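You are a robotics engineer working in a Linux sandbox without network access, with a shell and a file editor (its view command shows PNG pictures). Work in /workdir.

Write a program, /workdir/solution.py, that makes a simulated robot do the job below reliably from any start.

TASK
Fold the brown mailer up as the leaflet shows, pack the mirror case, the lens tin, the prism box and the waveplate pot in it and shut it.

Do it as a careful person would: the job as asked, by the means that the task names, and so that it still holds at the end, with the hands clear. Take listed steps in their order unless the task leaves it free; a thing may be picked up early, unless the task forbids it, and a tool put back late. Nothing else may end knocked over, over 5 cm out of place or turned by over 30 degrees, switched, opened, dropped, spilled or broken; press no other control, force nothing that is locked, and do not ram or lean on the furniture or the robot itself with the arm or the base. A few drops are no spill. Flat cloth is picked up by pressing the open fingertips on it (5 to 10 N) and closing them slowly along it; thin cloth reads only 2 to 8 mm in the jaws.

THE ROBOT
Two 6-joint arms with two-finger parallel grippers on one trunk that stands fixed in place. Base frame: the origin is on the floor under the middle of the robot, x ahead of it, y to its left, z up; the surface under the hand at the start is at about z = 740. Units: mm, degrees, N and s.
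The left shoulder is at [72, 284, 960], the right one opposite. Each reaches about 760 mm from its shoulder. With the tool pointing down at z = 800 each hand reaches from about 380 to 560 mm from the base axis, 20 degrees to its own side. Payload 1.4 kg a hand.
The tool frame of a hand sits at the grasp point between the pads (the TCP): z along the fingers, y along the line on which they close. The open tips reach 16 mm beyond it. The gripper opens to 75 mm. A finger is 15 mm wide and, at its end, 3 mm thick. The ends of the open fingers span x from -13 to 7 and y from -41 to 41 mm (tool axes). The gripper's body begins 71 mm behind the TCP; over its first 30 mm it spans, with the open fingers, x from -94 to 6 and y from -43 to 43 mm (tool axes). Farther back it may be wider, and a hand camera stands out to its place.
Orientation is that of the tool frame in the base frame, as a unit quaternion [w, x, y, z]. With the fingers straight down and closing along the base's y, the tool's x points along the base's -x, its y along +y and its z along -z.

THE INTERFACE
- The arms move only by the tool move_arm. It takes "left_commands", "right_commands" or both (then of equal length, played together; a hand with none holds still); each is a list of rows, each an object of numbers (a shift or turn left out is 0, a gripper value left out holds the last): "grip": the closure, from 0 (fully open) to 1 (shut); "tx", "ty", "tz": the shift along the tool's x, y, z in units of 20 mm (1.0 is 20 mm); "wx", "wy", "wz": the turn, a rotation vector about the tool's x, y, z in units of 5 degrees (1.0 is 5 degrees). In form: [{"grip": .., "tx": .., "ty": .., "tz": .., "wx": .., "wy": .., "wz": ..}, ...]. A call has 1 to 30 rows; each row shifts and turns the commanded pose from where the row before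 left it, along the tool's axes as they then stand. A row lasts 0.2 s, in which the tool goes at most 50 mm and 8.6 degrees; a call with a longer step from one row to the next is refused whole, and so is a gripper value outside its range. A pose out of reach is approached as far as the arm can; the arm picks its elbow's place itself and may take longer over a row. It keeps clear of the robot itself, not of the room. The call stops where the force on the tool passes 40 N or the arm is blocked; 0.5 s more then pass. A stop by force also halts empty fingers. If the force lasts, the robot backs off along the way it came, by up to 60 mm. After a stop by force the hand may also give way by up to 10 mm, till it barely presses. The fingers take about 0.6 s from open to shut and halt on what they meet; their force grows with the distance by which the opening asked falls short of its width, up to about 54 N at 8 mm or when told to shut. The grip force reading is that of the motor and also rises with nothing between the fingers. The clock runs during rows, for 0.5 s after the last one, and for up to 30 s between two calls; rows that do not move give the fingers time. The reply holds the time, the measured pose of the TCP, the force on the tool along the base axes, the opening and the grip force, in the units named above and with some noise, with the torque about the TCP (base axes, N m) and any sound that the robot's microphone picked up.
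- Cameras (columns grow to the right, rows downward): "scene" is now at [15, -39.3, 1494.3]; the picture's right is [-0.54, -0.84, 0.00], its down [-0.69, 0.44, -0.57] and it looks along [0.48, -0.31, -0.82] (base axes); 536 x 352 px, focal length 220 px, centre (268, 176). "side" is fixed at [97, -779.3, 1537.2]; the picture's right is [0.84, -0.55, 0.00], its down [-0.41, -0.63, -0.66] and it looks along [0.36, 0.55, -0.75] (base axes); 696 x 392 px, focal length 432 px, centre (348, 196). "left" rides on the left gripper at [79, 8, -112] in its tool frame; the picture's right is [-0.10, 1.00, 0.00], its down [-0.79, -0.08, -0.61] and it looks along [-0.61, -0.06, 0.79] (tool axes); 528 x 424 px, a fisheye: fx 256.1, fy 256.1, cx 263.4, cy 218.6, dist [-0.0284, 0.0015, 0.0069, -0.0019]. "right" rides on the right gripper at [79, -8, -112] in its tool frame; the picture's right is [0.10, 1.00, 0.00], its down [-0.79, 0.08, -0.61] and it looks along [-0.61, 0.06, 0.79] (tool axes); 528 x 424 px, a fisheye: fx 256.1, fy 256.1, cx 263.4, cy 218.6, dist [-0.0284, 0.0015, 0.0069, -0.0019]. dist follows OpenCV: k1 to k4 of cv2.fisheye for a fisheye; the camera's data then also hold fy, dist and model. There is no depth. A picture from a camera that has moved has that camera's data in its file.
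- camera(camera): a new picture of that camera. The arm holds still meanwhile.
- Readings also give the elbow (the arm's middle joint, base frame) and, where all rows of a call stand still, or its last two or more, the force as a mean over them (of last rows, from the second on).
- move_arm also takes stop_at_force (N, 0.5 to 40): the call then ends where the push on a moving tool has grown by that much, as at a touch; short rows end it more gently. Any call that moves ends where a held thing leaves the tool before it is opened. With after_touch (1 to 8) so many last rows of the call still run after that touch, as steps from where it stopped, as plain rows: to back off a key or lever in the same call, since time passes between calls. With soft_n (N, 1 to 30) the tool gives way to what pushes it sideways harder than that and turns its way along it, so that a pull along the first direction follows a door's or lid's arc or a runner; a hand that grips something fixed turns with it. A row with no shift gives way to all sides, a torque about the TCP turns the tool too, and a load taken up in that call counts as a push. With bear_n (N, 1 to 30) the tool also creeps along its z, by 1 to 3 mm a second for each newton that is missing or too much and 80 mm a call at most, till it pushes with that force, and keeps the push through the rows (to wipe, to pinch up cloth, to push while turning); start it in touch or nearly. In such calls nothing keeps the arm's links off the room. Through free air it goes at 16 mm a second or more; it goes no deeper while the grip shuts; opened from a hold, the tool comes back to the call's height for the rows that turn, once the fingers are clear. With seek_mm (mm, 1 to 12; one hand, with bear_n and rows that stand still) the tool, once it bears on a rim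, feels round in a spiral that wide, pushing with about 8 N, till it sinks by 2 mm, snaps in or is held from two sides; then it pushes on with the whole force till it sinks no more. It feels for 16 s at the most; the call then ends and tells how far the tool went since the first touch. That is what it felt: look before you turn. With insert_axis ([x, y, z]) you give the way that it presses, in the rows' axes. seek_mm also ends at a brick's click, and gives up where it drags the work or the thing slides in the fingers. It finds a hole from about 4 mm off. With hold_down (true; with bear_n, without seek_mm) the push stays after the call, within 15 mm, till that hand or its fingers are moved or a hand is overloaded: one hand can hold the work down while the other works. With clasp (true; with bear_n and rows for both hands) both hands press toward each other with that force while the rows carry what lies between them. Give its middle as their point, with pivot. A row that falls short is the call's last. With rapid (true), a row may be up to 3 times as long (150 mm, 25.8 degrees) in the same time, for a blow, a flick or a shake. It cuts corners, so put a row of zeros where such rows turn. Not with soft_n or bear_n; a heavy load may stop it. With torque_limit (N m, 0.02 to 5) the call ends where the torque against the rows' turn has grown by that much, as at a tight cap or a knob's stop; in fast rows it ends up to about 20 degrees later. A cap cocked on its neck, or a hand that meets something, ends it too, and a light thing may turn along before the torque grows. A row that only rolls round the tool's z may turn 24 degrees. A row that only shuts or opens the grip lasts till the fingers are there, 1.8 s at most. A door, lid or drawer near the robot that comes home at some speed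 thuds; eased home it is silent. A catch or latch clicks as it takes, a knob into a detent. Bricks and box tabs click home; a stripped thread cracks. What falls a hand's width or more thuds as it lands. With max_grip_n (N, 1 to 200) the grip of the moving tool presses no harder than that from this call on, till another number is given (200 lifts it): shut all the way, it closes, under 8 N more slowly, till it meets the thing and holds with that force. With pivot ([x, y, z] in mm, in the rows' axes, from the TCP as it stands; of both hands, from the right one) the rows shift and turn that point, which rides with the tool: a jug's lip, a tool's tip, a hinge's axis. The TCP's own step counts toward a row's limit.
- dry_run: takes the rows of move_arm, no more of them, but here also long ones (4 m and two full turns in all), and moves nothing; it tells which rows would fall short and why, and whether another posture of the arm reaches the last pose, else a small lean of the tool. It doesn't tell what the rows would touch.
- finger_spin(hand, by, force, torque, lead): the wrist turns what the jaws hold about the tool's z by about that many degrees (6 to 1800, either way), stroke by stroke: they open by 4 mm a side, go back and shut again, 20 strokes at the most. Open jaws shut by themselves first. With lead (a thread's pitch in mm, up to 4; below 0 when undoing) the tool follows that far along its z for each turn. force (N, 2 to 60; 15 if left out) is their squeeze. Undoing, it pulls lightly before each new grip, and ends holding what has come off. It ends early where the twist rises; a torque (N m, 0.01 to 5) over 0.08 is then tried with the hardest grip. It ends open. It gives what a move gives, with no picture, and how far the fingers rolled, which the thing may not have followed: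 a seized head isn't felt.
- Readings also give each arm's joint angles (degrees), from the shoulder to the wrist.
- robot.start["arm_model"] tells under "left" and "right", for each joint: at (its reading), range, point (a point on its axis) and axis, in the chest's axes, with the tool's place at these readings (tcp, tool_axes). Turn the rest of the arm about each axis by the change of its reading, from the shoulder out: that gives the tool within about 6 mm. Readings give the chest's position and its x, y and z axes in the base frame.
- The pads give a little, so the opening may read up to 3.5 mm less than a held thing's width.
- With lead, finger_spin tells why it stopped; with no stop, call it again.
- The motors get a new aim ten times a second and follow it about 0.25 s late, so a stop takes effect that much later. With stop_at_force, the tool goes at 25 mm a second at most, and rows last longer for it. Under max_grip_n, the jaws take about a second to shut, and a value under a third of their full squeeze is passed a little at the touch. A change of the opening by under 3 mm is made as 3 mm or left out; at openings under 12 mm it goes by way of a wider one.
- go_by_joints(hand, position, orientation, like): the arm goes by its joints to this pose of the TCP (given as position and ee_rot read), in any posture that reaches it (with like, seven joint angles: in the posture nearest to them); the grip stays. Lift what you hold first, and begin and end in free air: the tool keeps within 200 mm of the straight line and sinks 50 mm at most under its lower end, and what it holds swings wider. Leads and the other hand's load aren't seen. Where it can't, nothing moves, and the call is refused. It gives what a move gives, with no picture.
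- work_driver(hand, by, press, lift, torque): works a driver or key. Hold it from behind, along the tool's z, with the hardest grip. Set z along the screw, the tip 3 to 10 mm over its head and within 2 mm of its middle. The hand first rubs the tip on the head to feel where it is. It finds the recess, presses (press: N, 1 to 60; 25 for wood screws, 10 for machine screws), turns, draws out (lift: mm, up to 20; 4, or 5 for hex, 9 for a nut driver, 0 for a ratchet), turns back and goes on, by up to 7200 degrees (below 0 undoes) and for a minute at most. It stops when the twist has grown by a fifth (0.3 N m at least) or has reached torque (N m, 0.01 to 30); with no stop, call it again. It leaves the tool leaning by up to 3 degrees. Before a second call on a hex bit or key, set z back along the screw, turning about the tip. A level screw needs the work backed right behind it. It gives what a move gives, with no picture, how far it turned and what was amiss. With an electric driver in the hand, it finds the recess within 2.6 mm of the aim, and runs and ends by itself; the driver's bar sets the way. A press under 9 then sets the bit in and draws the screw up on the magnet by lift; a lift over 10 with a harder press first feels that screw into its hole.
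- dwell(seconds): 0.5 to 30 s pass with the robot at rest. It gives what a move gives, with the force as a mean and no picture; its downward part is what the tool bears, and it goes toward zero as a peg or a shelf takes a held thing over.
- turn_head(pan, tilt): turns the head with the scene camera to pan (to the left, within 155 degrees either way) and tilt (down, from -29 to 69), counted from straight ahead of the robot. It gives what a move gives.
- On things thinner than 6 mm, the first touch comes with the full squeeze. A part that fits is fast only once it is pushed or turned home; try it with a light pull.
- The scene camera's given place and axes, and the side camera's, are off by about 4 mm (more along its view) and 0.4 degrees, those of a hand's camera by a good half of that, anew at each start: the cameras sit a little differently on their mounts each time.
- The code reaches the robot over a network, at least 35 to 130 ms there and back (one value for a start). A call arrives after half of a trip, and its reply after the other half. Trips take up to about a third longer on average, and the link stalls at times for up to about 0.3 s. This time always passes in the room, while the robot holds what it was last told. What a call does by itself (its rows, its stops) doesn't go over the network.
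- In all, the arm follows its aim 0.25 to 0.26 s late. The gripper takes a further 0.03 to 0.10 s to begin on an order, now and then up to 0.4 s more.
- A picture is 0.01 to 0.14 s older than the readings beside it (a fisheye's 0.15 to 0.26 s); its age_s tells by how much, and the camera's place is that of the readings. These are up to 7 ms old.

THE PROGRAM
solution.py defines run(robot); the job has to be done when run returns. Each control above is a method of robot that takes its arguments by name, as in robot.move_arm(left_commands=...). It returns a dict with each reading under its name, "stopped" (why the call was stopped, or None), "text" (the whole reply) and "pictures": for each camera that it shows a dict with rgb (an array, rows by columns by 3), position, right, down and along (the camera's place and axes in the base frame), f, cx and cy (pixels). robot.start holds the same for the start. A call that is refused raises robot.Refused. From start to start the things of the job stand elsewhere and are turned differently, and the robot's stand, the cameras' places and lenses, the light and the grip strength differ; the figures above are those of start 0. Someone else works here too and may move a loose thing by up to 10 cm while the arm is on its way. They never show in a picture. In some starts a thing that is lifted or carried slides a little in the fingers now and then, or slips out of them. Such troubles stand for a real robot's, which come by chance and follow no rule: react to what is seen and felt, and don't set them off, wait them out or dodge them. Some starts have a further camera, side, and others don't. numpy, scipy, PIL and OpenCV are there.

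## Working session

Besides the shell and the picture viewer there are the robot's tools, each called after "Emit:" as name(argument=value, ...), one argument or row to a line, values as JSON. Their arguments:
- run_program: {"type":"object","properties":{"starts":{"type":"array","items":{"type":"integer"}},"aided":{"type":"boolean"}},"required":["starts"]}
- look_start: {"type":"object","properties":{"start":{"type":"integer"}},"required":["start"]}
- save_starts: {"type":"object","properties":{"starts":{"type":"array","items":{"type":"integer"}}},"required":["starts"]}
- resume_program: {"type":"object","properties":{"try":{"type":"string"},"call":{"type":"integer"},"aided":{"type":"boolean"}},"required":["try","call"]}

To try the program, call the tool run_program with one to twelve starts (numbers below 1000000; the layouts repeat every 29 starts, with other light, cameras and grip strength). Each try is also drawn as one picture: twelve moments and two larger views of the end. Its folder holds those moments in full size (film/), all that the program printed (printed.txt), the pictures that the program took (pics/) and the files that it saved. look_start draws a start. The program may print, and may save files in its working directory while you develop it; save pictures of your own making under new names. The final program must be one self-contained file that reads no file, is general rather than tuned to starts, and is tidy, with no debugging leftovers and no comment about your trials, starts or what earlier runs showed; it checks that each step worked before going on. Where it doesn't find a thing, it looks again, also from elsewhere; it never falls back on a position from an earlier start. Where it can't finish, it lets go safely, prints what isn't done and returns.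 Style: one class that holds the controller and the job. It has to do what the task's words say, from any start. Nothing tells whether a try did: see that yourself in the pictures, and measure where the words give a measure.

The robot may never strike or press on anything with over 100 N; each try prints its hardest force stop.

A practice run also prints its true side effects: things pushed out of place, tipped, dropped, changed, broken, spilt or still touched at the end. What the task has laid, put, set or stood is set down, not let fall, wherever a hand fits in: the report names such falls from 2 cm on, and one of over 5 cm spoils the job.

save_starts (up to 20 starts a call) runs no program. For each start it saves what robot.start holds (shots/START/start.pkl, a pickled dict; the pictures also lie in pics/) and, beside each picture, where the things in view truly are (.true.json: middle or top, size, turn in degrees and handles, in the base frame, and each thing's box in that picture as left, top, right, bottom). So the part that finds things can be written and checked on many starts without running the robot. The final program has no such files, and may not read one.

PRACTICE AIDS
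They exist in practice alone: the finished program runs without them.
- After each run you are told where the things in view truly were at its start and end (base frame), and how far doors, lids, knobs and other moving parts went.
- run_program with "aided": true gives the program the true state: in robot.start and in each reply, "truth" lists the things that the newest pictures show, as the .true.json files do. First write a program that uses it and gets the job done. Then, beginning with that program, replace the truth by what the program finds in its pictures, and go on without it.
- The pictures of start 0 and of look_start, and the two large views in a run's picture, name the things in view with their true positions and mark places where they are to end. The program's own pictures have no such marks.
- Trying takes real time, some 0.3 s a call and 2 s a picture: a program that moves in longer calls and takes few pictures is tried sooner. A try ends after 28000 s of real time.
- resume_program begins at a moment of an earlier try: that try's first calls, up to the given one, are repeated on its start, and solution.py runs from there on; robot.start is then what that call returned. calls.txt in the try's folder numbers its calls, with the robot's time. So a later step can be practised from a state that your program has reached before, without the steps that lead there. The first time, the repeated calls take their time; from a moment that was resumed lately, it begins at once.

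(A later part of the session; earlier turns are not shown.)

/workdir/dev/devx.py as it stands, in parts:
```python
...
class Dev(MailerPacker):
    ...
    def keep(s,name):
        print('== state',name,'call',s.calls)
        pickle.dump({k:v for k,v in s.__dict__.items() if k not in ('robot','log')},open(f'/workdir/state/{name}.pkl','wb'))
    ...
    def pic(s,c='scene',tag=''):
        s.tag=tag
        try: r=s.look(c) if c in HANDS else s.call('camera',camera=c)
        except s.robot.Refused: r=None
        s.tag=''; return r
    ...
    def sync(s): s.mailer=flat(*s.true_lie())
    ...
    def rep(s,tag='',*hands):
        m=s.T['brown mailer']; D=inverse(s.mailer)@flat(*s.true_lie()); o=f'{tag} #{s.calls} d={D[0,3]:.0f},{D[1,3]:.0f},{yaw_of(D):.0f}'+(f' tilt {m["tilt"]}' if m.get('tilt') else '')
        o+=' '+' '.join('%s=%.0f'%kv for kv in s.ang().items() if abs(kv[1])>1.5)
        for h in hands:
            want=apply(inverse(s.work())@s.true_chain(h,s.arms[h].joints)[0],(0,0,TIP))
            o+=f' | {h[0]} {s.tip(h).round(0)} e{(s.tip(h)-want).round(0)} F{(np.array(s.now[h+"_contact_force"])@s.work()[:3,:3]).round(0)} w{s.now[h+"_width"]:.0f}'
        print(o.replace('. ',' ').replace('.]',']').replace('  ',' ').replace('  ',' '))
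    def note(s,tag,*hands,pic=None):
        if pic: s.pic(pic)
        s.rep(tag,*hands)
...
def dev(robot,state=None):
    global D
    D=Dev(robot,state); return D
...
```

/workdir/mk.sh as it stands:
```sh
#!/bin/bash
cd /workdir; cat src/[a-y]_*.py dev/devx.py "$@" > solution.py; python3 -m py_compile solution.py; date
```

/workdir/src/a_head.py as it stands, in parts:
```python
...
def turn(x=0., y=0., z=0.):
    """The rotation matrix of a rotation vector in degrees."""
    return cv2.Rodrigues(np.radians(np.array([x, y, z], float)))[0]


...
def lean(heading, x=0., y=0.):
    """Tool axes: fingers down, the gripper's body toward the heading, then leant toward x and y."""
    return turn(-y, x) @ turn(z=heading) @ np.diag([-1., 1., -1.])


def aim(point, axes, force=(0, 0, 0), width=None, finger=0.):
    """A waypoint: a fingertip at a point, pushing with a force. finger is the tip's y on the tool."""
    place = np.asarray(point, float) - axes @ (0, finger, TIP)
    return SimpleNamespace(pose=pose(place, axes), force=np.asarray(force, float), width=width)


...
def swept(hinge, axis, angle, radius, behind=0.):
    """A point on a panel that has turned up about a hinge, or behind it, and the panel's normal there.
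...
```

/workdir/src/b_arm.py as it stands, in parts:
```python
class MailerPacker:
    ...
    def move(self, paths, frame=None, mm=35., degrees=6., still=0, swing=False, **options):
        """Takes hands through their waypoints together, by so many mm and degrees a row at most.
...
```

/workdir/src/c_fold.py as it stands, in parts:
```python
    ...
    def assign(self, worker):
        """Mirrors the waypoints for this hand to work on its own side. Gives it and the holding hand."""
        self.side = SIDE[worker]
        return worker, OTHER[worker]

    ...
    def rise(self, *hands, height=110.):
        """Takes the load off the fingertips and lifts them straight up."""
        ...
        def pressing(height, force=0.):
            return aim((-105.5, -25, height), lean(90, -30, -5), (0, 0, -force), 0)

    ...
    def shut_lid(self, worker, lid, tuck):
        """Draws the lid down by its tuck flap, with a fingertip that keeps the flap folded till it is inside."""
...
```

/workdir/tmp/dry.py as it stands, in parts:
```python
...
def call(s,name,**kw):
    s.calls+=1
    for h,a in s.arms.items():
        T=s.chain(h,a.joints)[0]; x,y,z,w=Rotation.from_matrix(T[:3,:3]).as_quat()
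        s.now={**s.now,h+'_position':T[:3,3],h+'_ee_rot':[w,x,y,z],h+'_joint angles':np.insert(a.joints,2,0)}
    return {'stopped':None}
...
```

```bash
cd /workdir && cat src/c_fold.py dev/devx.py
```

```text
    # ------------------------------------------------------------------ holding the mailer

    def assign(self, worker):
        """Mirrors the waypoints for this hand to work on its own side. Gives it and the holding hand."""
        self.side = SIDE[worker]
        return worker, OTHER[worker]

    def hold(self, hand, point, axes, force=15.):
        """Pins the mailer to the table with shut fingertips."""
        self.move({hand: [aim((*point, 110), axes, width=0), aim((*point, 15), axes)]})
        self.move({hand: [aim((*point, 5), axes), aim((*point, 5), axes, (0, 0, -force))]}, mm=5)

    def rise(self, *hands, height=110.):
        """Takes the load off the fingertips and lifts them straight up."""
        paths = {}
        for hand in hands:
            tool = self.true_chain(hand, self.arms[hand].joints)[0]
            x, y, z = apply(tool, (0, 0, TIP))
            paths[hand] = [aim((x, y, level), tool[:3, :3]) for level in (z + 3, max(TABLE + height, z + 3))]
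        self.move(paths, WORLD)

    @staticmethod
    def pinching(height=35., force=(0, 0, 0), width=0., y=-67.):
        """The waypoint of the hand that holds the mailer by its front wall."""
        return aim((-68, y, height), lean(0, -10, -1), force, width)

    def pinch(self, hand):
        self.move({hand: [self.pinching(120, width=44, y=-72)]}, swing=True)
        self.move({hand: [self.pinching(width=44)]})
        self.move({hand: [self.pinching()]}, still=3)

    def unpinch(self, hand):
        self.move({hand: [self.pinching()]})
        self.move({hand: [self.pinching(width=30)]}, still=2)
        self.move({hand: [self.pinching(120, width=30)]})

    def withdraw(self, hand):
        """Takes a hand that is above the mailer over to its own side."""
        self.move({hand: [aim((SIDE[hand] * self.side * 230, -60, 150), lean(90))]}, swing=True)

    def carry(self, hand, goal):
        """Slides the mailer, which a hand holds by its front wall, to a place [x, y, yaw]."""
        start = np.r_[self.mailer[:2, 3], yaw_of(self.mailer)]
        change = np.r_[goal[:2] - start[:2], wrap(goal[2] - start[2])]
        mirror = np.diag([self.side, 1., 1., 1.])
        path = [self.pinching() for _ in range(8)]
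        for i, point in enumerate(path):
            point.pose = inverse(self.work()) @ flat(*start + change * (i + 1) / 8) @ mirror @ point.pose
        self.move({hand: path}, mm=20, degrees=4, still=1)
        self.mailer = flat(*goal)

    # ------------------------------------------------------------------ folding

    def loosen_walls(self, worker):
        """Creases the front and back walls a little, so that fingertips fit under both ends of the blank."""
        worker, holder = self.assign(worker)

        def holding(pull=0., press=17.):
            return aim((-10, 105, 5), lean(0, 0, 25), (0, -pull, -press))

        def lifting(angle, push=0., lift=0., radius=195.4, down=0.):
            point, normal, along = swept((-35, 66.4, 1.5), (0, -1, 0), angle, radius)
            return aim(point, lean(0, 0, angle / 2 - 12), lift * normal - push * along - (0, 0, down), 30, -15)

        def hooking(tilt, angle, radius, slant, push):
            hinge = swept((-35, 66.4, 1.5), (0, -1, 0), tilt, 132.8)[0]
            point, normal, _ = swept(hinge, (0, -1, 0), tilt + angle, radius, 4)
            return aim(point, lean(0, 0, slant), push * normal, 0)

        self.move({worker: [lifting(4, radius=204)]})
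        self.move({worker: [lifting(0, radius=201), lifting(0, radius=201, down=3), lifting(0, 4, down=3),
                            lifting(0, 8, down=1)], holder: [holding()] * 3 + [holding(4)]}, mm=4, still=1)
        self.move({worker: [lifting(angle, 8, min(2, .7 + angle / 9)) for angle in (4, 8, 16, 24, 30)]}, mm=8)
        self.note('lift', worker)
        self.move({worker: [lifting(22, 6, 1.2), lifting(14, 4, .6), lifting(7, 2), lifting(7, radius=215)],
                   holder: [holding(3), holding()]}, mm=12)
        self.move({worker: [aim((-35, y, z), lean(0, 0, -52), width=0) for y, z in ((-150, 25), (-142, 5), (-116, 5))]},
                  mm=12)
        hook = ((15, 3, 46, -52, 1.2), (25, 10, 45, -52, 3), (25, 30, 45, -55, 5), (25, 50, 47, -50, 5),
                (25, 62, 48, -45, 5))
        self.move({worker: [hooking(*row) for row in hook], holder: [holding(row[-1] / 2) for row in hook]}, mm=12)
        self.note('hook', worker)
        self.move({worker: [hooking(20, 45, 48, -50, 1.5), hooking(6, 32, 48, -55, 0), hooking(6, 25, 90, -55, 0)],
                   holder: [holding()]}, mm=15)
        self.rise(holder, height=30)
        self.rise(worker, height=90)

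    def fold_back_wall(self, holder):
        """Overfolds the back wall, with the lid on it, so that it springs back to upright."""
        holder, worker = self.assign(holder)

        def pushing(angle, radius, slant, push, inward=0.):
            point, normal, along = swept((0, 66.4, 1.5), (0, 1, 0), angle, radius, 4)
            return aim(point, lean(0, 0, slant), push * normal - inward * along, 0)

        self.move({worker: [aim((0, 340, 80), lean(0, 0, 50))]})
        self.hold(holder, (-30, -15), lean(0, 0, -38), 17)
        self.move({worker: [aim((0, y, z), lean(0, 0, 55)) for y, z in ((335, 25), (330, 5), (303, 5))]}, mm=12)
        self.move({worker: [pushing(*row) for row in (
            (12, 236, 55, .6), (22, 232, 55, 1), (35, 228, 57, 1.2), (50, 215, 60, 1.2), (65, 190, 60, 1.4),
            (75, 130, 55, 1.9), (82, 50, 48, 4), (100, 50, 38, 5), (120, 50, 30, 5), (130, 50, 25, 5, 1))]}, mm=17)
        self.note('BW 130', worker)
        self.move({holder: [aim((-30, y, z), lean(0, 0, slant)) for y, z, slant in (
            (-15, 6, -38), (-25, 22, -40), (-140, 95, -45), (-260, 120, -35))]}, mm=25)
        self.move({worker: [pushing(142, 50, 20, 7, 1.5), pushing(152, 50, 18, 8, 1.5)]}, mm=12)
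        self.call('dwell', seconds=20)
        self.note('BW max', worker)
        self.move({worker: [pushing(*row) for row in (
            (140, 50, 20, 4, 1), (120, 50, 30, 2.5, 1), (100, 50, 35, 1), (85, 50, 45, 0), (65, 62, 50, 0))]}, mm=15)
        self.move({worker: [aim((0, 170, 80), lean(0, 0, 40)), aim((-30, 150, 280), lean(0, -25, 25))]})
        self.note('BW rest')

    def fold_front_wall(self, worker):
        worker, holder = self.assign(worker)

        def pushing(angle, radius, slant, push):
            point, normal, _ = swept((10, -66.4, 1.5), (0, -1, 0), angle, radius, 4)
            return aim(point, lean(0, 0, slant), push * normal, 0)

        self.move({holder: [aim((-30, -10, 280), lean(0, -25, 10)), aim((-30, -10, 200), lean(0, -10, 5))]})
        self.hold(holder, (-30, 6), lean(0, 0, 5), 19)
        self.move({worker: [aim((10, y, z), lean(0, 0, -52), width=0) for y, z in ((-160, 50), (-145, 6), (-115, 6))]},
                  mm=20)
        self.move({worker: [pushing(*row) for row in (
            (35, 52, -55, 3), (60, 52, -52, 5), (90, 54, -42, 5), (120, 54, -42, 5), (150, 54, -42, 8))]}, mm=12)
        self.call('dwell', seconds=20)
        self.note('FW max', worker, holder)
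        self.move({worker: [pushing(130, 54, -42, 3), pushing(100, 54, -42, 1.5), pushing(70, 54, -45, 0),
                            aim((60, -200, 130), lean(0, 0, -35))]}, mm=15)
        self.rise(holder, height=110)
        self.note('FW rest')

    def fold_ears(self, worker):
        """Overfolds the two ears of one side, so that they spring back to square."""
        def pushing(end, angle, heading, x, y, behind, push=1.5):
            along, normal = polar(angle) * (1, -end), polar(angle)[::-1] * (-1, -end)
            point = (104.8, end * 66.4) + 45 * along - behind * normal
            return aim((*point, 26), lean(heading, x, y), (*push * normal, 0), 0)

        self.move({worker: [aim((215, 60, 110), lean(50, 36, 5), width=0)]}, swing=True)
        self.move({worker: [aim((200, 110, 50), lean(50, 36, 5)), pushing(1, -38, 54, 36, 6, 7, 0)]})
        self.move({worker: [pushing(1, *row) for row in (
            (0, 51, 38, 0, 7), (30, 49, 37, 0, 8), (60, 36, 37, -10, 9), (90, 35, 35, -15, 9),
            (125, 20, 24, -20, 8), (148, 16, 22, -26, 7))]}, mm=12)
        self.call('dwell', seconds=10)
        self.note('back ear', worker)
        self.move({worker: [pushing(1, 125, 20, 24, -20, 8, .7), pushing(1, 95, 35, 35, -15, 9, 0),
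                            pushing(1, 70, 36, 37, -10, 9, 0), aim((200, -10, 90), lean(35, 25, -10))]}, mm=20)
        self.move({worker: [aim((150, -105, 90), lean(30, 5, -14)), pushing(-1, -38, 30, 5, -14, 8, 0)]})
        self.move({worker: [pushing(-1, *row) for row in (
            (0, 36, 3, -15, 6), (45, 35, 14, -14, 7), (90, 35, 20, 0, 9), (125, 30, 20, 7, 8),
            (146, 27, 20, 9, 7))]}, mm=12)
        self.call('dwell', seconds=10)
        self.note('front ear', worker)
        self.move({worker: [pushing(-1, 125, 30, 20, 7, 8, .7), pushing(-1, 95, 35, 20, 0, 9, 0),
                            pushing(-1, 70, 35, 18, -5, 9, 0), aim((200, -30, 120), lean(45, 10, 0))]}, mm=20)

    @staticmethod
    def rolling(point, x, y, width=0., force=(0, 0, 0)):
        """A waypoint for the inner fingertip of a hand that straddles a side wall."""
        return aim(point, lean(90, x, y), force, width, width / 2)

    def outer_wall(self, angle, radius, x, y, push):
        point, normal, _ = swept((108.2, -10, 1.5), (1, 0, 0), angle, radius, 4)
        return self.rolling(point, x, y, 0, push * normal)

    def raise_side(self, worker, holder):
        """Tips the mailer up by its front wall, slips a fingertip under a side flap and raises that."""
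        self.move({worker: [self.rolling((275, -15, 70), 52, -5)]}, swing=True)
        self.move({holder: [self.pinching(), self.pinching(62, y=-63)],
                   worker: [self.rolling((265, -15, z), 52, -5) for z in (30, 6)]}, mm=15, still=1)
        self.move({worker: [self.rolling((233, -15, 6), 52, -5)],
                   holder: [self.pinching(62, (.7, 0, 0), y=-63)]}, mm=12)
        self.note('under', worker, holder)
        self.move({holder: [self.pinching(force=(1.5, 0, 0)), self.pinching(force=(1.5, 0, -16))],
                   worker: [self.outer_wall(12, 122, 52, -5, .8)]}, mm=8)
        self.note('down', worker, holder)
        self.move({worker: [self.outer_wall(*row, 1.3) for row in (
            (25, 120, 50, -5), (45, 117, 42, -10), (70, 110, 30, -15), (88, 105, 20, -20))]}, mm=12)
        self.note('O up', worker)
        self.move({worker: [self.outer_wall(70, 112, 30, -15, .6), self.outer_wall(45, 120, 42, -10, 0),
                            self.rolling((250, 0, 120), 40, 0)]}, mm=20)

    def square_back_wall(self, worker):
        """Nudges the lid forward by its wing till the back wall is upright; friction in the crease keeps it so."""
        def behind(x, y, push=0.):
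            return aim((x, y, 112), lean(90, 42, -6), (0, -push, 0), 0)

        self.move({worker: [behind(215, 60), behind(190, 122), behind(128, 122)]})
        self.move({worker: [behind(128, 70, .5)]}, mm=10, still=3)
        self.note('nudge', worker, pic='scene')
        self.move({worker: [behind(128, 80), behind(128, 100)]}, mm=4)
        self.move({worker: [behind(200, 100), behind(240, 20)]}, mm=25)

    def roll_side(self, worker):
        """Stands an outer wall up, rolls the inner wall over the ears and pulls its tabs into their slots."""
        def topping(angle, behind, width, push):
            point, normal, _ = swept((108.2, -3, 64.5), (1, 0, 0), angle, 33, behind)
            return self.rolling(point, 20, -20, width, push * normal)

        def lowering(angle, slant, radius, push, margin):
            point, normal, _ = swept((101.4, -3, 64.5), (1, 0, 0), angle, radius, 1.5)
            return self.rolling(point, slant, -20, (110 + margin - point[0]) / polar(slant)[0], (0, 0, push * normal[2]))

        def squeezing(height, pull=0., width=None, x=104.8):
            return aim((x, -3, height), lean(90, 0, -20), (0, 0, -pull), width)

        self.move({worker: [self.outer_wall(30, 115, 42, -10, 0)]})
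        self.move({worker: [self.outer_wall(*row) for row in (
            (55, 108, 38, -12, .8), (72, 102, 30, -15, 1.4), (89, 96, 20, -20, 1.8))]}, mm=12)
        self.move({worker: [topping(*row) for row in (
            (100, 4, 0, 3.5), (120, 4, 30, 4), (145, 3.5, 56, 4), (165, 3, 56, 4), (182, 2, 56, 4))]}, mm=6, still=1)
        self.note('T', worker)
        self.move({worker: [lowering(*row) for row in (
            (200, 17, 35, 4, 5), (220, 10, 42, 3, 4), (235, 5, 52, 2, 4), (242, 0, 59, 1, 4))]}, mm=5, still=1)
        self.note('I', worker)
        self.move({worker: [squeezing(14, 0, 24, 98)]}, still=2)
        self.move({worker: [squeezing(17, 0, 8)]}, still=6)
        self.note('pinch', worker)
        self.move({worker: [squeezing(*row) for row in ((14, 5), (12, 9), (10, 13), (8, 17))]}, mm=1, still=2)
        self.note('drag', worker)
        self.move({worker: [squeezing(10), squeezing(10, 0, 25)]}, still=3)
        self.move({worker: [aim((104.8, -35, 110), lean(90, 0, -20))]})

    def hold_floor(self, holder):
        self.move({holder: [aim((-42, -30, 130), lean(0, -14, -4), width=0)]}, swing=True)
        self.hold(holder, (-42, -24), lean(0, -14, -4), 19)

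    def hold_wall(self, holder):
        """Pins the mailer by the top of a side wall, clear of the lid's way."""
        def pressing(height, force=0.):
            return aim((-105.5, -25, height), lean(90, -30, -5), (0, 0, -force), 0)

        self.move({holder: [aim((-150, -40, 130), lean(90, -30, -5), width=0)]}, swing=True)
        self.move({holder: [pressing(85)]})
        self.move({holder: [pressing(68), pressing(68, 20)]}, mm=5)

    def fold_wing(self, worker):
        """Overfolds a wing of the upright lid, so that it springs back to just past square."""
        def pushing(angle, heading, x, y, push, behind=4.):
            cos, sin = polar(angle)
            point = (96.6 + 38 * cos + behind * sin, 68 - 2.5 * push * cos - 38 * sin + behind * cos, 104)
            return aim(point, lean(heading, x, y), (-push * sin, -push * cos, 0), 0)

        self.move({worker: [aim((215, 20, 120), lean(65, 45, 0), width=0)]}, swing=True)
        self.move({worker: [aim((180, 88, 108), lean(65, 50, 8)), pushing(-20, 65, 50, 10, 0)]})
        for row in ((0, 65, 50, 12, 2.5), (30, 65, 50, 14, 3.8), (60, 60, 50, 12, 3.8), (90, 55, 48, 5, 3.8), (120, 40, 48, -3, 3.8),
            (150, 22, 46, -18, 3.8), (168, 13, 40, -33, 4, 3)):
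            self.move({worker: [pushing(*row)]}, mm=8)
            self.note('wing %d'%row[0], worker, pic='scene')
        self.call('dwell', seconds=10)
        self.note('wing max', worker, pic='scene')
        self.move({worker: [pushing(150, 22, 46, -18, 2.5), pushing(120, 40, 48, -3, .8), pushing(85, 55, 48, 5, 0),
                            aim((200, -10, 130), lean(60, 40, 0))]}, mm=15)
        self.note('wing rest', pic='scene')

    def fold_tuck(self, worker):
        """Takes the tuck flap by its faces and folds it, while the lid bends back out of the way."""
        def gripping(lid, tuck, width, depth=33., pull=0.):
            hinge, normal, _ = swept((20, 68, 64.5), (0, 1, 0), 90 + lid, 129.6)
            point = swept(hinge, (0, 1, 0), 90 + lid + tuck, depth)[0]
            return aim(point, turn(lid + tuck) @ lean(180, 45), -pull * normal, width)

        above = gripping(0, 0, 60, 80)
        self.move({worker: [aim((200, 0, 250), lean(130, 40, 0), width=60)]}, swing=True)
        self.move({worker: [above, gripping(0, 0, 60)]})
        self.move({worker: [gripping(0, 0, 0)]}, still=3)
        self.note('tuck grip', worker, pic='scene')
        self.move({worker: [gripping(-.41 * tuck, tuck, 0, pull=3) for tuck in (15, 40, 65, 90, 110)]}, mm=10, degrees=4,
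                  still=3)
        self.note('tuck max', worker, pic='side')
        self.move({worker: [gripping(-35, 85, 0, pull=1.5), gripping(-22, 60, 0)]}, mm=10)
        self.move({worker: [gripping(-22, 60, 40)]}, still=2)
        self.move({worker: [gripping(-22, 60, 40, 85), aim((220, 20, 230), lean(130, 40, 0))]})
        self.note('tuck rest', pic='scene')

    def shut_lid(self, worker, lid, tuck):
        """Draws the lid down by its tuck flap, with a fingertip that keeps the flap folded till it is inside."""
        def drawing(lid, tuck, out, tilt, push=0., pull=0., behind=1.5):
            hinge = swept((10, 68, 64.5), (0, 1, 0), 90 + lid, 129.6)[0]
            point, normal, along = swept(hinge, (0, 1, 0), 90 + lid + tuck, 35, behind)
            return aim(point, turn(tilt) @ lean(180, out), push * normal + pull * along, 75, 38)

        self.move({worker: [aim((200, 0, 260), lean(130, 40, 0), width=75)]}, swing=True)
        self.move({worker: [drawing(lid, tuck, 55, 5, behind=40), drawing(lid, tuck, 55, 5, behind=12)]})
        for row in ((lid + 2, tuck + 5, 55, 5, .6), (0, 75, 45, 0, 1.8, .3), (20, 85, 35, 0, 3, .6), (40, 98, 28, -5, 4.5, 1.3),
                    (55, 108, 25, -3, 5.5, 2), (62, 108, 25, 2, 5.5, 2), (72, 105, 25, 11, 5, 1.8)):
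            self.move({worker: [drawing(*row)]}, mm=8, degrees=4)
            self.note('shut %d' % row[0], worker, pic='scene')
        self.move({worker: [drawing(72, 103, 25, 11, behind=5), aim((10, -35, 150), turn(11) @ lean(180, 25))]}, mm=10)
        self.note('entered', worker, pic='scene')
        self.move({worker: [aim((10, -40, 140), lean(120, 10, -5), width=0)]}, still=2)
        self.move({worker: [aim((10, -45, 72), lean(120, 10, -5), (0, 0, -4)), aim((10, -45, 67), lean(120, 10, -5), (0, 0, -8))]}, mm=8, still=2)
        self.note('pressed', worker, pic='scene')
        self.rise(worker, height=140)
        self.note('shut', worker, pic='scene')

import pickle, os
np.set_printoptions(precision=1, suppress=True, linewidth=200)
SHORT={'front wall':'FW','back wall':'BW','lid':'LID','tuck flap':'TK','left front ear':'LFE','right front ear':'RFE','left back ear':'LBE','right back ear':'RBE','left outer wall':'LO','left wall top':'LT','left inner wall':'LI','right outer wall':'RO','right wall top':'RT','right inner wall':'RI','left lid wing':'LW','right lid wing':'RW'}
class Dev(MailerPacker):
    lie_spread=np.array([.4,.4,.3]); side=1
    def __init__(s, robot, state=None):
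        s.log=[]; s.calls=0; s.T={}; s.verbose=False
        if state:
            s.__dict__.update(pickle.load(open(f'/workdir/state/{state}.pkl','rb'))); s.robot=robot; s.now=robot.start if 'left_position' in robot.start else s.now
        else: super().__init__(robot)
        s.take(robot.start)
    def take(s,r):
        s.T.update({t['name']:t for t in r.get('truth',[])})
    def call(s,name,**kw):
        r=super().call(name,**kw); s.calls+=1; s.take(r)
        for l in r['text'].split('\n'):
            if not l.startswith(('left_','right_','chest','head','clock','taken')) and 'allow a turn' not in l and 'stops so far' not in l and 'hardest press' not in l and l.strip(): print('   >>',s.calls,l[:230])
        s.log.append(dict(name=name,call=s.calls,reply=r,now={k:v for k,v in s.now.items() if k not in('pictures','truth')},cmd={h:a.command.copy() for h,a in s.arms.items()},errors={h:a.errors.copy() for h,a in s.arms.items()},mailer=s.mailer.copy(),T=dict(s.T),tag=getattr(s,'tag','')))
        return r
    def send(s,commands,**kw):
        ok=super().send(commands,**kw)
        if not ok and not kw and not getattr(s,'lenient',0): raise RuntimeError('stopped')
        return ok
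    def keep(s,name):
        print('== state',name,'call',s.calls)
        pickle.dump({k:v for k,v in s.__dict__.items() if k not in ('robot','log')},open(f'/workdir/state/{name}.pkl','wb'))
    def save(s): pickle.dump(s.log,open('log.pkl','wb'))
    def pic(s,c='scene',tag=''):
        s.tag=tag
        try: r=s.look(c) if c in HANDS else s.call('camera',camera=c)
        except s.robot.Refused: r=None
        s.tag=''; return r
    def true_lie(s):
        m=s.T['brown mailer']; return [m['centre'][0],m['centre'][1],m['yaw']]
    def sync(s): s.mailer=flat(*s.true_lie())
    def ang(s): return {v:s.T['brown mailer '+k]['now'] for k,v in SHORT.items() if 'brown mailer '+k in s.T}
    def rep(s,tag='',*hands):
        m=s.T['brown mailer']; D=inverse(s.mailer)@flat(*s.true_lie()); o=f'{tag} #{s.calls} d={D[0,3]:.0f},{D[1,3]:.0f},{yaw_of(D):.0f}'+(f' tilt {m["tilt"]}' if m.get('tilt') else '')
        o+=' '+' '.join('%s=%.0f'%kv for kv in s.ang().items() if abs(kv[1])>1.5)
        for h in hands:
            want=apply(inverse(s.work())@s.true_chain(h,s.arms[h].joints)[0],(0,0,TIP))
            o+=f' | {h[0]} {s.tip(h).round(0)} e{(s.tip(h)-want).round(0)} F{(np.array(s.now[h+"_contact_force"])@s.work()[:3,:3]).round(0)} w{s.now[h+"_width"]:.0f}'
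        print(o.replace('. ',' ').replace('.]',']').replace('  ',' ').replace('  ',' '))
    def note(s,tag,*hands,pic=None):
        if pic: s.pic(pic)
        s.rep(tag,*hands)
    def locate(s,*a): s.sync()
    def home(s,*hands):
        s.move({h:[aim((280,-SIDE[h]*450,960),lean(-SIDE[h]*20),width=75)] for h in hands or HANDS},WORLD,swing=True)
    def prepare(s):
        s.home(); s.pic(); s.lies=[s.true_lie()]; s.sync(); y0=s.mailer[1,3]*.7
        for h in ('right','left'):
            g=-SIDE[h]
            for x,y,z,yaw,pit,ro in [(310,150,884,0,10,0),(330,80,834,-75,0,0),(310,120,810,-20,-15,0),(400,100,840,-30,0,25)]:
                s.move({h:[aim((x,g*y+y0,z),lean(g*yaw,pit,g*ro))]},WORLD,still=3); ok=s.view_blank(h)
                if not ok: print('no view',h)
            s.home(h)
        f=s.fit_arms(); print('cal',[a.errors.round(1) for a in s.arms.values()],'res',np.abs(f.fun[35:]).mean().round(2),f.x[32:])
def run(robot):
    global D
    D=None
    try: job(robot)
    except RuntimeError as e:
        import traceback; print('ABORT',e,[f.lineno for f in traceback.extract_tb(e.__traceback__)],traceback.extract_tb(e.__traceback__)[1].line[:150]); D.pic('side')
    finally:
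        if D is not None: D.save()
def dev(robot,state=None):
    global D
    D=Dev(robot,state); return D
def yz(y0,a,r,x=0,off=0): p=r*polar(a)+off*polar(a+90); return np.r_[x,y0+p[0],1.5+p[1]]
def fyz(a,rad,tan): return np.r_[0,rad*polar(a)+tan*polar(a+90)]
def ear(e,f,r,z,off): u=np.array([polar(f)[0],-e*polar(f)[1]]); n=np.array([polar(f)[1],e*polar(f)[0]]); return np.r_[np.array([104.8,e*66.4])+r*u+off*n,z], np.r_[-n,0]
def carry(s,h,hd,goal):
    a=np.array(s.true_lie()); s.sync(); s.side=1; g=np.array(goal,float); g[2]=a[2]+wrap(g[2]-a[2])
    G=lambda z,w:aim((0,-67.5,z),lean(hd),width=w)
    s.move({h:[G(140,40)]},swing=True); s.move({h:[G(35,40)]}); s.move({h:[G(35,0)]},still=3)
    s.move({h:[SimpleNamespace(pose=flat(*(a+(g-a)*t))@G(35,0).pose,force=np.zeros(3),width=0) for t in np.linspace(0,1,7)[1:]]},WORLD,mm=20,still=1)
    s.mailer=flat(*g); s.rep('carried',h)
    s.move({h:[G(35,30)]},still=2); s.move({h:[G(140,30)]}); s.rep('released',h)
def xz(x0,z0,a,r,y=0,off=0): p=r*polar(a)+off*polar(a+90); return np.r_[x0+p[0],y,z0+p[1]]
def fxz(a,rad,tan): p=rad*polar(a)+tan*polar(a+90); return np.r_[p[0],0,p[1]]
def follow(s,o,G):
    """mailer frame from the pinching hand"""
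    T=inverse(s.work())@s.tool(o); d=apply(T,(0,0,TIP))-apply(G.pose,(0,0,TIP)); R=T[:3,:3]@np.diag([1.,s.side,1.])@G.pose[:3,:3].T
    p=apply(G.pose,(0,0,TIP))*(1,1,0); Rz=turn(z=turn_of(R)[2]); return pose(p+d*(1,1,0)-Rz@p,Rz)
```

```bash
cd /workdir && cat tmp/t.py dev/e30.py dev/e29.py dev/e23.py tmp/lib.py tmp/col.py tmp/dry.py
```

```text
exec(open('/workdir/tmp/opt.py').read())
c=Opt(385,0,-90)
A=dict(FW=88,BW=88,LFE=90,RFE=90,LBE=90,RBE=90,LO=90,LT=85,LI=95,RO=90,RT=85,RI=95,LW=98,RW=98)
hold=aim((-105.5,-25,66.5),lean(90,-30,-5),width=0); c.put('left',hold)
X=15
def hook(L,a,out,tilt):
    p=swept((X,68,64.5),(0,1,0),90+L,129.6-a,1.5)[0]
    if L<0: p[1]=68+129.6*np.sin(np.radians(-L))+1.5
    R=turn(tilt)@lean(180,out); return aim(p-7*R[:,0],R,width=75,finger=-37.5)
def V(L,t,r,out):
    C,n,u=swept((X,68,64.5),(0,1,0),90+L,129.6); f=swept(C,(0,1,0),90+L+t,min(r,57),1.5)[0]; dd=max(0,r-57)
    d=f-(C-1.5*n); a=-d@u+np.sqrt((d@u)**2-d@d+75**2+dd**2); b=C-1.5*n-a*u
    tilt=np.degrees(np.arctan2(b[2]-f[2],b[1]-f[1])+np.arctan2(dd,75)); R=turn(tilt)@lean(180,out)
    return aim(b-7*R[:,0],R,width=75,finger=-37.5),tilt,a
for L,a,out,tilt in ((-28,15,45,0),(-15,15,42,0),(0,17,38,0),(20,20,32,0),(33,20,28,0)):
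    c(f'hook {L}',dict(A,LID=L,TK=56),right=hook(L,a,out,tilt))
for L,t,r in ((35,65,69),(38,85,69),(42,100,67),(45,108,62),(55,108,50),(63,108,42),(73,105,35)):
    wp,tilt,a=V(L,t,r,25); c(f'V {L} {t} tilt{tilt:.0f} a{a:.0f}',dict(A,LID=L,TK=t),right=wp)
def job(robot):
    s=dev(robot,'b24e'); s.sync(); h,o=s.assign('left'); s.rise(o,height=130); s.hold_wall(o); s.rep('wall',o)
    s.fold_tuck(h); s.pic('side'); s.keep('b24f'); s.sync(); a=s.ang()
    if a['TK']<40: return
    s.shut_lid(h,min(a['LID'],-5),min(a['TK'],70)); s.rise(o,height=130); s.call('dwell',seconds=20); s.pic(); s.pic('side'); s.rep('end')
def job(robot):
    s=dev(robot,'b24b'); h,o=s.assign('right')
    s.roll_side(h); s.withdraw(h); s.sync(); s.move({o:[s.pinching()]}); s.carry(o,np.array([375,0,-90.])); s.unpinch(o); s.pic(); s.rep('rolled'); s.keep('b24c')
    if s.ang()['RT']<75: return
    s.sync(); s.hold_floor(o); s.fold_wing(h); s.rise(o,height=130); s.withdraw(o); s.keep('b24d')
    if s.ang()['RW']<70: return
    s.sync(); h,o=s.assign('left'); s.hold_floor(o); s.fold_wing(h); s.keep('b24e')
    if s.ang()['LW']<70: return
    s.sync(); s.fold_tuck(h); s.pic('side'); s.keep('b24f')
def job(robot):
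    s=dev(robot,'s24'); F,L='right','left'
    s.loosen_walls(F); s.locate(); s.fold_back_wall(F); s.pic(); s.rep('bw'); s.locate(); s.fold_front_wall(F); s.pic(); s.rep('fw'); s.locate(); s.keep('x24')
    s.move({F:[aim((300,-400,900),lean(0))]},WORLD,swing=True)
    s.pinch(L); s.rep('pinched',L); s.carry(L,np.array([390,0,-90.])); s.move({L:[s.pinching(force=(0,0,-15))]}); s.pic(); s.rep('carried',L); s.locate(); s.keep('y24')
    s.fold_ears(F); s.unpinch(L); s.pic(); s.rep('ears R'); s.locate()
    s.move({L:[aim((-230,-30,150),lean(90))]},swing=True)
    s.assign(L); s.pinch(F); s.move({F:[s.pinching(force=(0,0,-15))]}); s.rep('pinched',F); s.locate(); s.fold_ears(L); s.pic(); s.rep('ears L'); s.pic('side'); s.keep('z24')
import glob,pickle,sys,os
exec(''.join(open(f).read() for f in sorted(glob.glob('/workdir/src/[a-y]_*.py')))+open('/workdir/dev/devx.py').read())
def blank(st=24):
    class R: start=pickle.load(open(f'/workdir/shots/{st}/start.pkl','rb'))
    return Dev(R)
def last(k=-1): return sorted(glob.glob('/workdir/runs/*'))[k]
def load(run=None): return pickle.load(open((run or last())+'/log.pkl','rb'))
def bright(im,g=.7): return (255*(im/255.)**g).astype(np.uint8)
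def sheet(ims,cols,w=None,name='a'):
    w=w or ims[0].shape[1]; ims=[cv2.resize(i,(w,int(i.shape[0]*w/i.shape[1])),interpolation=cv2.INTER_CUBIC if w>i.shape[1] else cv2.INTER_AREA) for i in ims]
    h=max(i.shape[0] for i in ims); ims=[np.pad(i,((0,h-i.shape[0]),(0,0),(0,0))) for i in ims]
    ims+=[ims[0]*0]*(-len(ims)%cols)
    cv2.imwrite(f'/workdir/tmp/{name}.png',np.vstack([np.hstack(ims[i:i+cols]) for i in range(0,len(ims),cols)])[...,::-1])
def trace(L,a=0,b=9999):
    for e in L:
        if a<=e['call']<=b and 'brown mailer' in e['T']:
            m=e['T']['brown mailer']; print(e['call'],e['name'],m['centre'],m['yaw'],m['tilt'],[np.round(e['now'][h+'_position']).tolist() for h in HANDS],' '.join('%s=%.0f'%(v,e['T']['brown mailer '+k]['now']) for k,v in SHORT.items() if 'brown mailer '+k in e['T'] and v in ('FW','BW','LID','TK','LW','RW')))
exec(open('/workdir/tmp/lib.py').read())
from scipy.spatial import cKDTree
def _mirror(poly): return [(-x,y) for x,y in poly][::-1]
PAN={'B':(None,None,None,[(-108.2,-66.4),(108.2,-66.4),(108.2,66.4),(-108.2,66.4)]),
 'FW':('B',(0,-66.4),(-1,0),[(-104.8,-129),(104.8,-129),(104.8,-66.4),(-104.8,-66.4)]),
 'BW':('B',(0,66.4),(1,0),[(-104.8,66.4),(104.8,66.4),(104.8,129),(-104.8,129)]),
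 'LID':('BW',(0,129),(1,0),[(-96.6,129),(96.6,129),(96.6,258.6),(-96.6,258.6)]),
 'TK':('LID',(0,258.6),(1,0),[(-92.3,258.6),(92.3,258.6),(91.8,302),(87,311),(77,315.6),(-77,315.6),(-87,311),(-91.8,302)])}
for n,par,x,poly in (('FE','FW',104.8,[(104.8,-127.2),(142,-124.8),(167,-111.3),(167,-73),(163,-69.5),(104.8,-69.5)]),
   ('BE','BW',104.8,[(104.8,69.5),(163,69.5),(167,73),(167,111.3),(142,124.8),(104.8,127.2)]),
   ('O','B',108.2,[(108.2,-68),(171.2,-68),(171.2,68),(108.2,68)]),('T','O',171.2,[(171.2,-63.6),(178,-63.6),(178,63.6),(171.2,63.6)]),
   ('I','T',178,[(178,-63.4),(238.8,-60.7),(238.8,60.7),(178,63.4)]),
   ('W','LID',96.6,[(96.6,131),(117,139.3),(134.8,158.5),(150.7,186.7),(150.7,233.5),(96.6,252.5)])):
    for sd,sg in (('R',1),('L',-1)):
        PAN[sd+n]=(par if par in ('B','FW','BW','LID') else sd+par,(sg*x,0),(0,-sg),poly if sg>0 else _mirror(poly))
def pposes(ang):
    T={'B':np.eye(4)}
    if 'tilt' in ang: R=turn(-ang['tilt']); p=np.array([0,66.4,1.5]); T['B']=pose(p-R@p,R)
    for n,(par,p,a,poly) in PAN.items():
        if par:
            g=ang.get(n,0); R=turn(a[0]*g,a[1]*g); p=np.array([p[0],p[1],1.5]); T[n]=T[par]@pose(p-R@p,R)
    return T
def on(ang,n,x,y,z=1.5): return apply(pposes(ang)[n],(x,y,z))
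def boxpts(x,y,z,st=5):
    g=np.stack(np.meshgrid(*[np.linspace(a,b,max(2,int((b-a)/st)+1)) for a,b in (x,y,z)],indexing='ij'),-1)
    m=np.ones(g.shape[:3],bool); m[1:-1,1:-1,1:-1]=False; return g[m]
def cyl(a,b,r,st=7):
    a,b=np.array(a,float),np.array(b,float); u=unit(b-a); v=unit(np.cross(u,(.3,.5,.8))); w=np.cross(u,v)
    t=np.linspace(0,1,int(np.linalg.norm(b-a)/st)+2); f=np.linspace(0,6.28,int(6.28*r/st)+3)
    return (a+t[:,None,None]*(b-a)+r*(np.cos(f)[:,None]*v+np.sin(f)[:,None]*w)).reshape(-1,3)
FS=np.array([(16,-5,7,2.5),(0,-18,7,6),(-20,-36,7,13),(-40,-55,7,22),(-58,-70,7,30),(-75,-70,7,30)])[::-1]
def parts(h,w):
    F=[]
    for z in np.arange(16,-76,-2.):
        x0,x1,t=[np.interp(z,FS[:,0],FS[:,k]) for k in (1,2,3)]
        F.append(boxpts((x0,x1),(w/2,w/2+t),(z,z),4))
    F=np.vstack(F); F=np.r_[F,F*(1,-1,1)]; cy=-8*SIDE[h]
    return dict(tip=F[F[:,2]>6],fing=F[F[:,2]<=6],body=boxpts((-94,6),(-45,45),(-101,-71)),cyl=np.r_[cyl((-44,0,-101),(-44,0,-200),30),cyl((-44,0,-200),(-44,0,-255),38)],
                cam=np.r_[boxpts((70,100),(cy-14,cy+14),(-132,-103)),cyl((-14,cy,-120),(70,cy,-120),7)])
def pdist(P,poly):
    poly=np.array(poly,float); a=poly; b=np.roll(poly,-1,0); d=b-a; Q=P[:,None,:2]-a
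    t=np.clip((Q*d).sum(-1)/(d*d).sum(-1),0,1); e=np.linalg.norm(Q-t[...,None]*d,axis=-1).min(1)
    cr=d[:,0]*Q[...,1]-d[:,1]*Q[...,0]; ins=(cr>=0).all(1)|(cr<=0).all(1)
    return np.hypot(np.where(ins,0,e),P[:,2]-1.5)-1.5
def housing(J,A,st=9):
    g=np.sign(A[4]@(J[4]-J[5])); return np.r_[cyl(J[4]-5*g*A[4],J[4]+64*g*A[4],33,st),cyl(J[4]+63*g*A[4],J[4]+64*g*A[4],15,st),cyl(J[3]-36*A[3],J[3]+36*A[3],36,st)]
class Chk:
    def __init__(c,x=350,y=0,yaw=-90):
        c.s=blank(24); c.M=flat(x,y,yaw); c.q={h:c.s.solve(h,aim((330,-SIDE[h]*200,850),lean(0)).pose,c.s.read_joints(h))[0] for h in HANDS}; c.P={}
    def put(c,h,wp):
        T=c.M@wp.pose; q,miss=c.s.posture(h,T); c.q[h]=q; _,J,A=c.s.true_chain(h,q)
        P={k:apply(wp.pose,v) for k,v in parts(h,wp.width or 0).items()}; J=apply(inverse(c.M),J)
        P['arm']=np.r_[cyl(J[2],J[3],38,12),cyl(J[1],J[2],38,12)]; P['hous']=housing(J,A@c.M[:3,:3]); c.P[h]=P; return q,miss
    def __call__(c,tag,ang,lim=12,**wps):
        o=tag; T=pposes(ang)
        for h,wp in wps.items():
            q,miss=c.put(h,wp); o+=f' | {h[0]} q{q.round(0).astype(int)}'+(f' MISS {miss:.0f}' if miss>.5 else '')
            for k,P in c.P[h].items():
                for n in PAN:
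                    d=pdist(apply(inverse(T[n]),P),PAN[n][3]).min()
                    if d<(lim if k not in('tip','fing') else 2 if k=='tip' else 3): o+=f' {k}-{n}:{d:.0f}'
                if k not in('tip',) and P[:,2].min()<(2 if k=='fing' else 8): o+=f' {k}-table:{P[:,2].min():.0f}'
                W=apply(c.M,P); m=(W[:,0]<150)&(W[:,2]<920)&(W[:,2]>840)
                if k!='arm' and m.any(): o+=f' {k}-PLATE'
        if len(c.P)==2:
            a,b=[np.vstack(list(c.P[h].values())) for h in HANDS]; d=cKDTree(a[::3]).query(b[::3])[0].min()
            if d<80: o+=f' | hands {d:.0f}'
        print(o.replace('  ',' ').replace('  ',' '))
"""runs solution.py's job offline on a perfect robot; checks reach only"""
import sys,pickle,re
src=open('/workdir/solution.py').read(); exec(src)
class Fake:
    Refused=ValueError
    def __init__(f): f.start=pickle.load(open('/workdir/shots/24/start.pkl','rb')); f.start={k:v for k,v in f.start.items() if k not in('truth',) and not k.startswith('left_position')}
def call(s,name,**kw):
    s.calls+=1
    for h,a in s.arms.items():
        T=s.chain(h,a.joints)[0]; x,y,z,w=Rotation.from_matrix(T[:3,:3]).as_quat()
        s.now={**s.now,h+'_position':T[:3,3],h+'_ee_rot':[w,x,y,z],h+'_joint angles':np.insert(a.joints,2,0)}
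    return {'stopped':None}
Dev.call=call; Dev.pic=lambda s,*a,**k:None; Dev.keep=lambda s,n:None; Dev.save=lambda s:None; Dev.sync=lambda s:None
Dev.true_lie=lambda s:[s.mailer[0,3],s.mailer[1,3],yaw_of(s.mailer)]
class Big(dict):
    def __missing__(d,k): return 999
Dev.ang=lambda s:Big()
Dev.rep=lambda s,tag='',*h:print(tag,[s.arms[k].joints.round().astype(int).tolist() for k in h]) if '-v' in sys.argv else None
run(Fake()); print('dry done',D.calls)
```

```bash
cd /workdir && python3 - <<'EOF'
import re
p='src/c_fold.py'; s=open(p).read()
i=s.index('    def shut_lid')
s=s[:i]+'''    def shut_lid(self, worker):
        """Draws the lid down between the open jaws, which keep the tuck flap folded till it is inside."""
        def hooking(lid, inset, out, push=0., behind=1.5):
            point, normal, _ = swept((15, 68, 64.5), (0, 1, 0), 90 + lid, 129.6 - inset, behind)
            axes = lean(180, out)
            return aim(point - 7 * axes[:, 0], axes, push * normal, 75, -37.5)

        def spanning(lid, tuck, radius, push, squeeze):
            crease, normal, along = swept((15, 68, 64.5), (0, 1, 0), 90 + lid, 129.6)
            front = swept(crease, (0, 1, 0), 90 + lid + tuck, min(radius, 57), 1.5)[0]
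            gap, over = front - crease + 1.5 * normal, max(0, radius - 57)
            rear = crease - 1.5 * normal - along * (np.sqrt((gap @ along) ** 2 - gap @ gap + 75 ** 2 + over ** 2) - gap @ along)
            tilt = np.degrees(np.arctan2(*(rear - front)[:0:-1]) + np.arctan2(over, 75))
            axes = turn(tilt) @ lean(180, 25)
            return aim(rear - 7 * axes[:, 0], axes, push * normal - squeeze * along, 75, -37.5)

        self.move({worker: [aim((200, 60, 280), lean(150, 40, 0), width=75)]}, swing=True)
        self.move({worker: [hooking(-22, -45, 45, behind=12), hooking(-22, 10, 45, behind=12)]})
        self.note('behind', worker, pic='scene')
        for row in ((-15, 12, 42, .3), (0, 17, 38, .8), (20, 20, 32, 1.2), (33, 20, 28, 1.3)):
            self.move({worker: [hooking(*row)]}, mm=12, degrees=4)
            self.note('hook %d' % row[0], worker, pic='scene')
        for row in ((35, 65, 69, 1.5, 1.5), (38, 85, 69, 1.7, 3), (42, 100, 67, 2, 4), (45, 108, 62, 2, 4.5), (55, 108, 50, 2, 4.5),
                    (63, 108, 42, 2, 4.5), (73, 105, 35, 2, 4.5)):
            self.move({worker: [spanning(*row)]}, mm=8, degrees=4, still=1)
            self.note('span %d %d' % row[:2], worker, pic='scene')
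        self.pic('side')
        self.keep('b24g')
        self.move({worker: [spanning(73, 100, 35, 0, 0)]})
        self.rise(worker, height=150)
        self.note('entered', worker, pic='scene')
        self.move({worker: [aim((10, -40, 150), lean(120, 10, -5), width=0)]}, still=2)
        self.move({worker: [aim((10, -45, 72), lean(120, 10, -5), (0, 0, -4)), aim((10, -45, 67), lean(120, 10, -5), (0, 0, -8))]}, mm=8, still=2)
        self.note('pressed', worker, pic='scene')
        self.rise(worker, height=140)
        self.note('shut', worker, pic='scene')
'''
s=s.replace("pressing(68), pressing(68, 20)","pressing(68), pressing(68, 26)")
open(p,'w').write(s)
EOF
cat > dev/e31.py <<'EOF'
def job(robot):
    s=dev(robot,'b24f'); s.sync(); h,o=s.assign('left')
    s.move({o:[aim((-105.5,-25,68),lean(90,-30,-5),(0,0,-26),0)]})
    s.shut_lid(h); s.rise(o,height=130); s.call('dwell',seconds=20); s.pic(); s.pic('side'); s.rep('end')
EOF
./mk.sh dev/e31.py && python3 tmp/dry.py -v
```

```text
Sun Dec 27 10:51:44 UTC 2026
behind [[26, 33, 79, 43, 50, -53]]
hook -15 [[28, 29, 83, 44, 54, -52]]
hook 0 [[31, 24, 88, 44, 58, -50]]
hook 20 [[37, 21, 94, 43, 65, -46]]
hook 33 [[40, 19, 97, 43, 69, -44]]
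span 35 65 [[41, 23, 93, 47, 70, -44]]
span 38 85 [[43, 19, 104, 33, 77, -43]]
span 42 100 [[44, 20, 108, 27, 78, -44]]
span 45 108 [[42, 22, 106, 28, 76, -44]]
span 55 108 [[43, 23, 107, 27, 76, -44]]
span 63 108 [[43, 23, 109, 24, 76, -44]]
span 73 105 [[45, 22, 115, 16, 80, -43]]
entered [[45, 14, 107, 31, 80, -43]]
pressed [[44, 34, 97, 38, 86, 16]]
shut [[44, 28, 87, 53, 86, 16]]
end []
dry done 262
```

Emit:
resume_program(
  try="050",
  call=241,
  aided=true,
)

```text
refused: try: one of 039_start24, 040_start24, 041_start24, 042_start24, 043_start24, 044_start24, 045_start24, 046_start24, 047_start24, 048_start24, 049_start24, 050_start24
```

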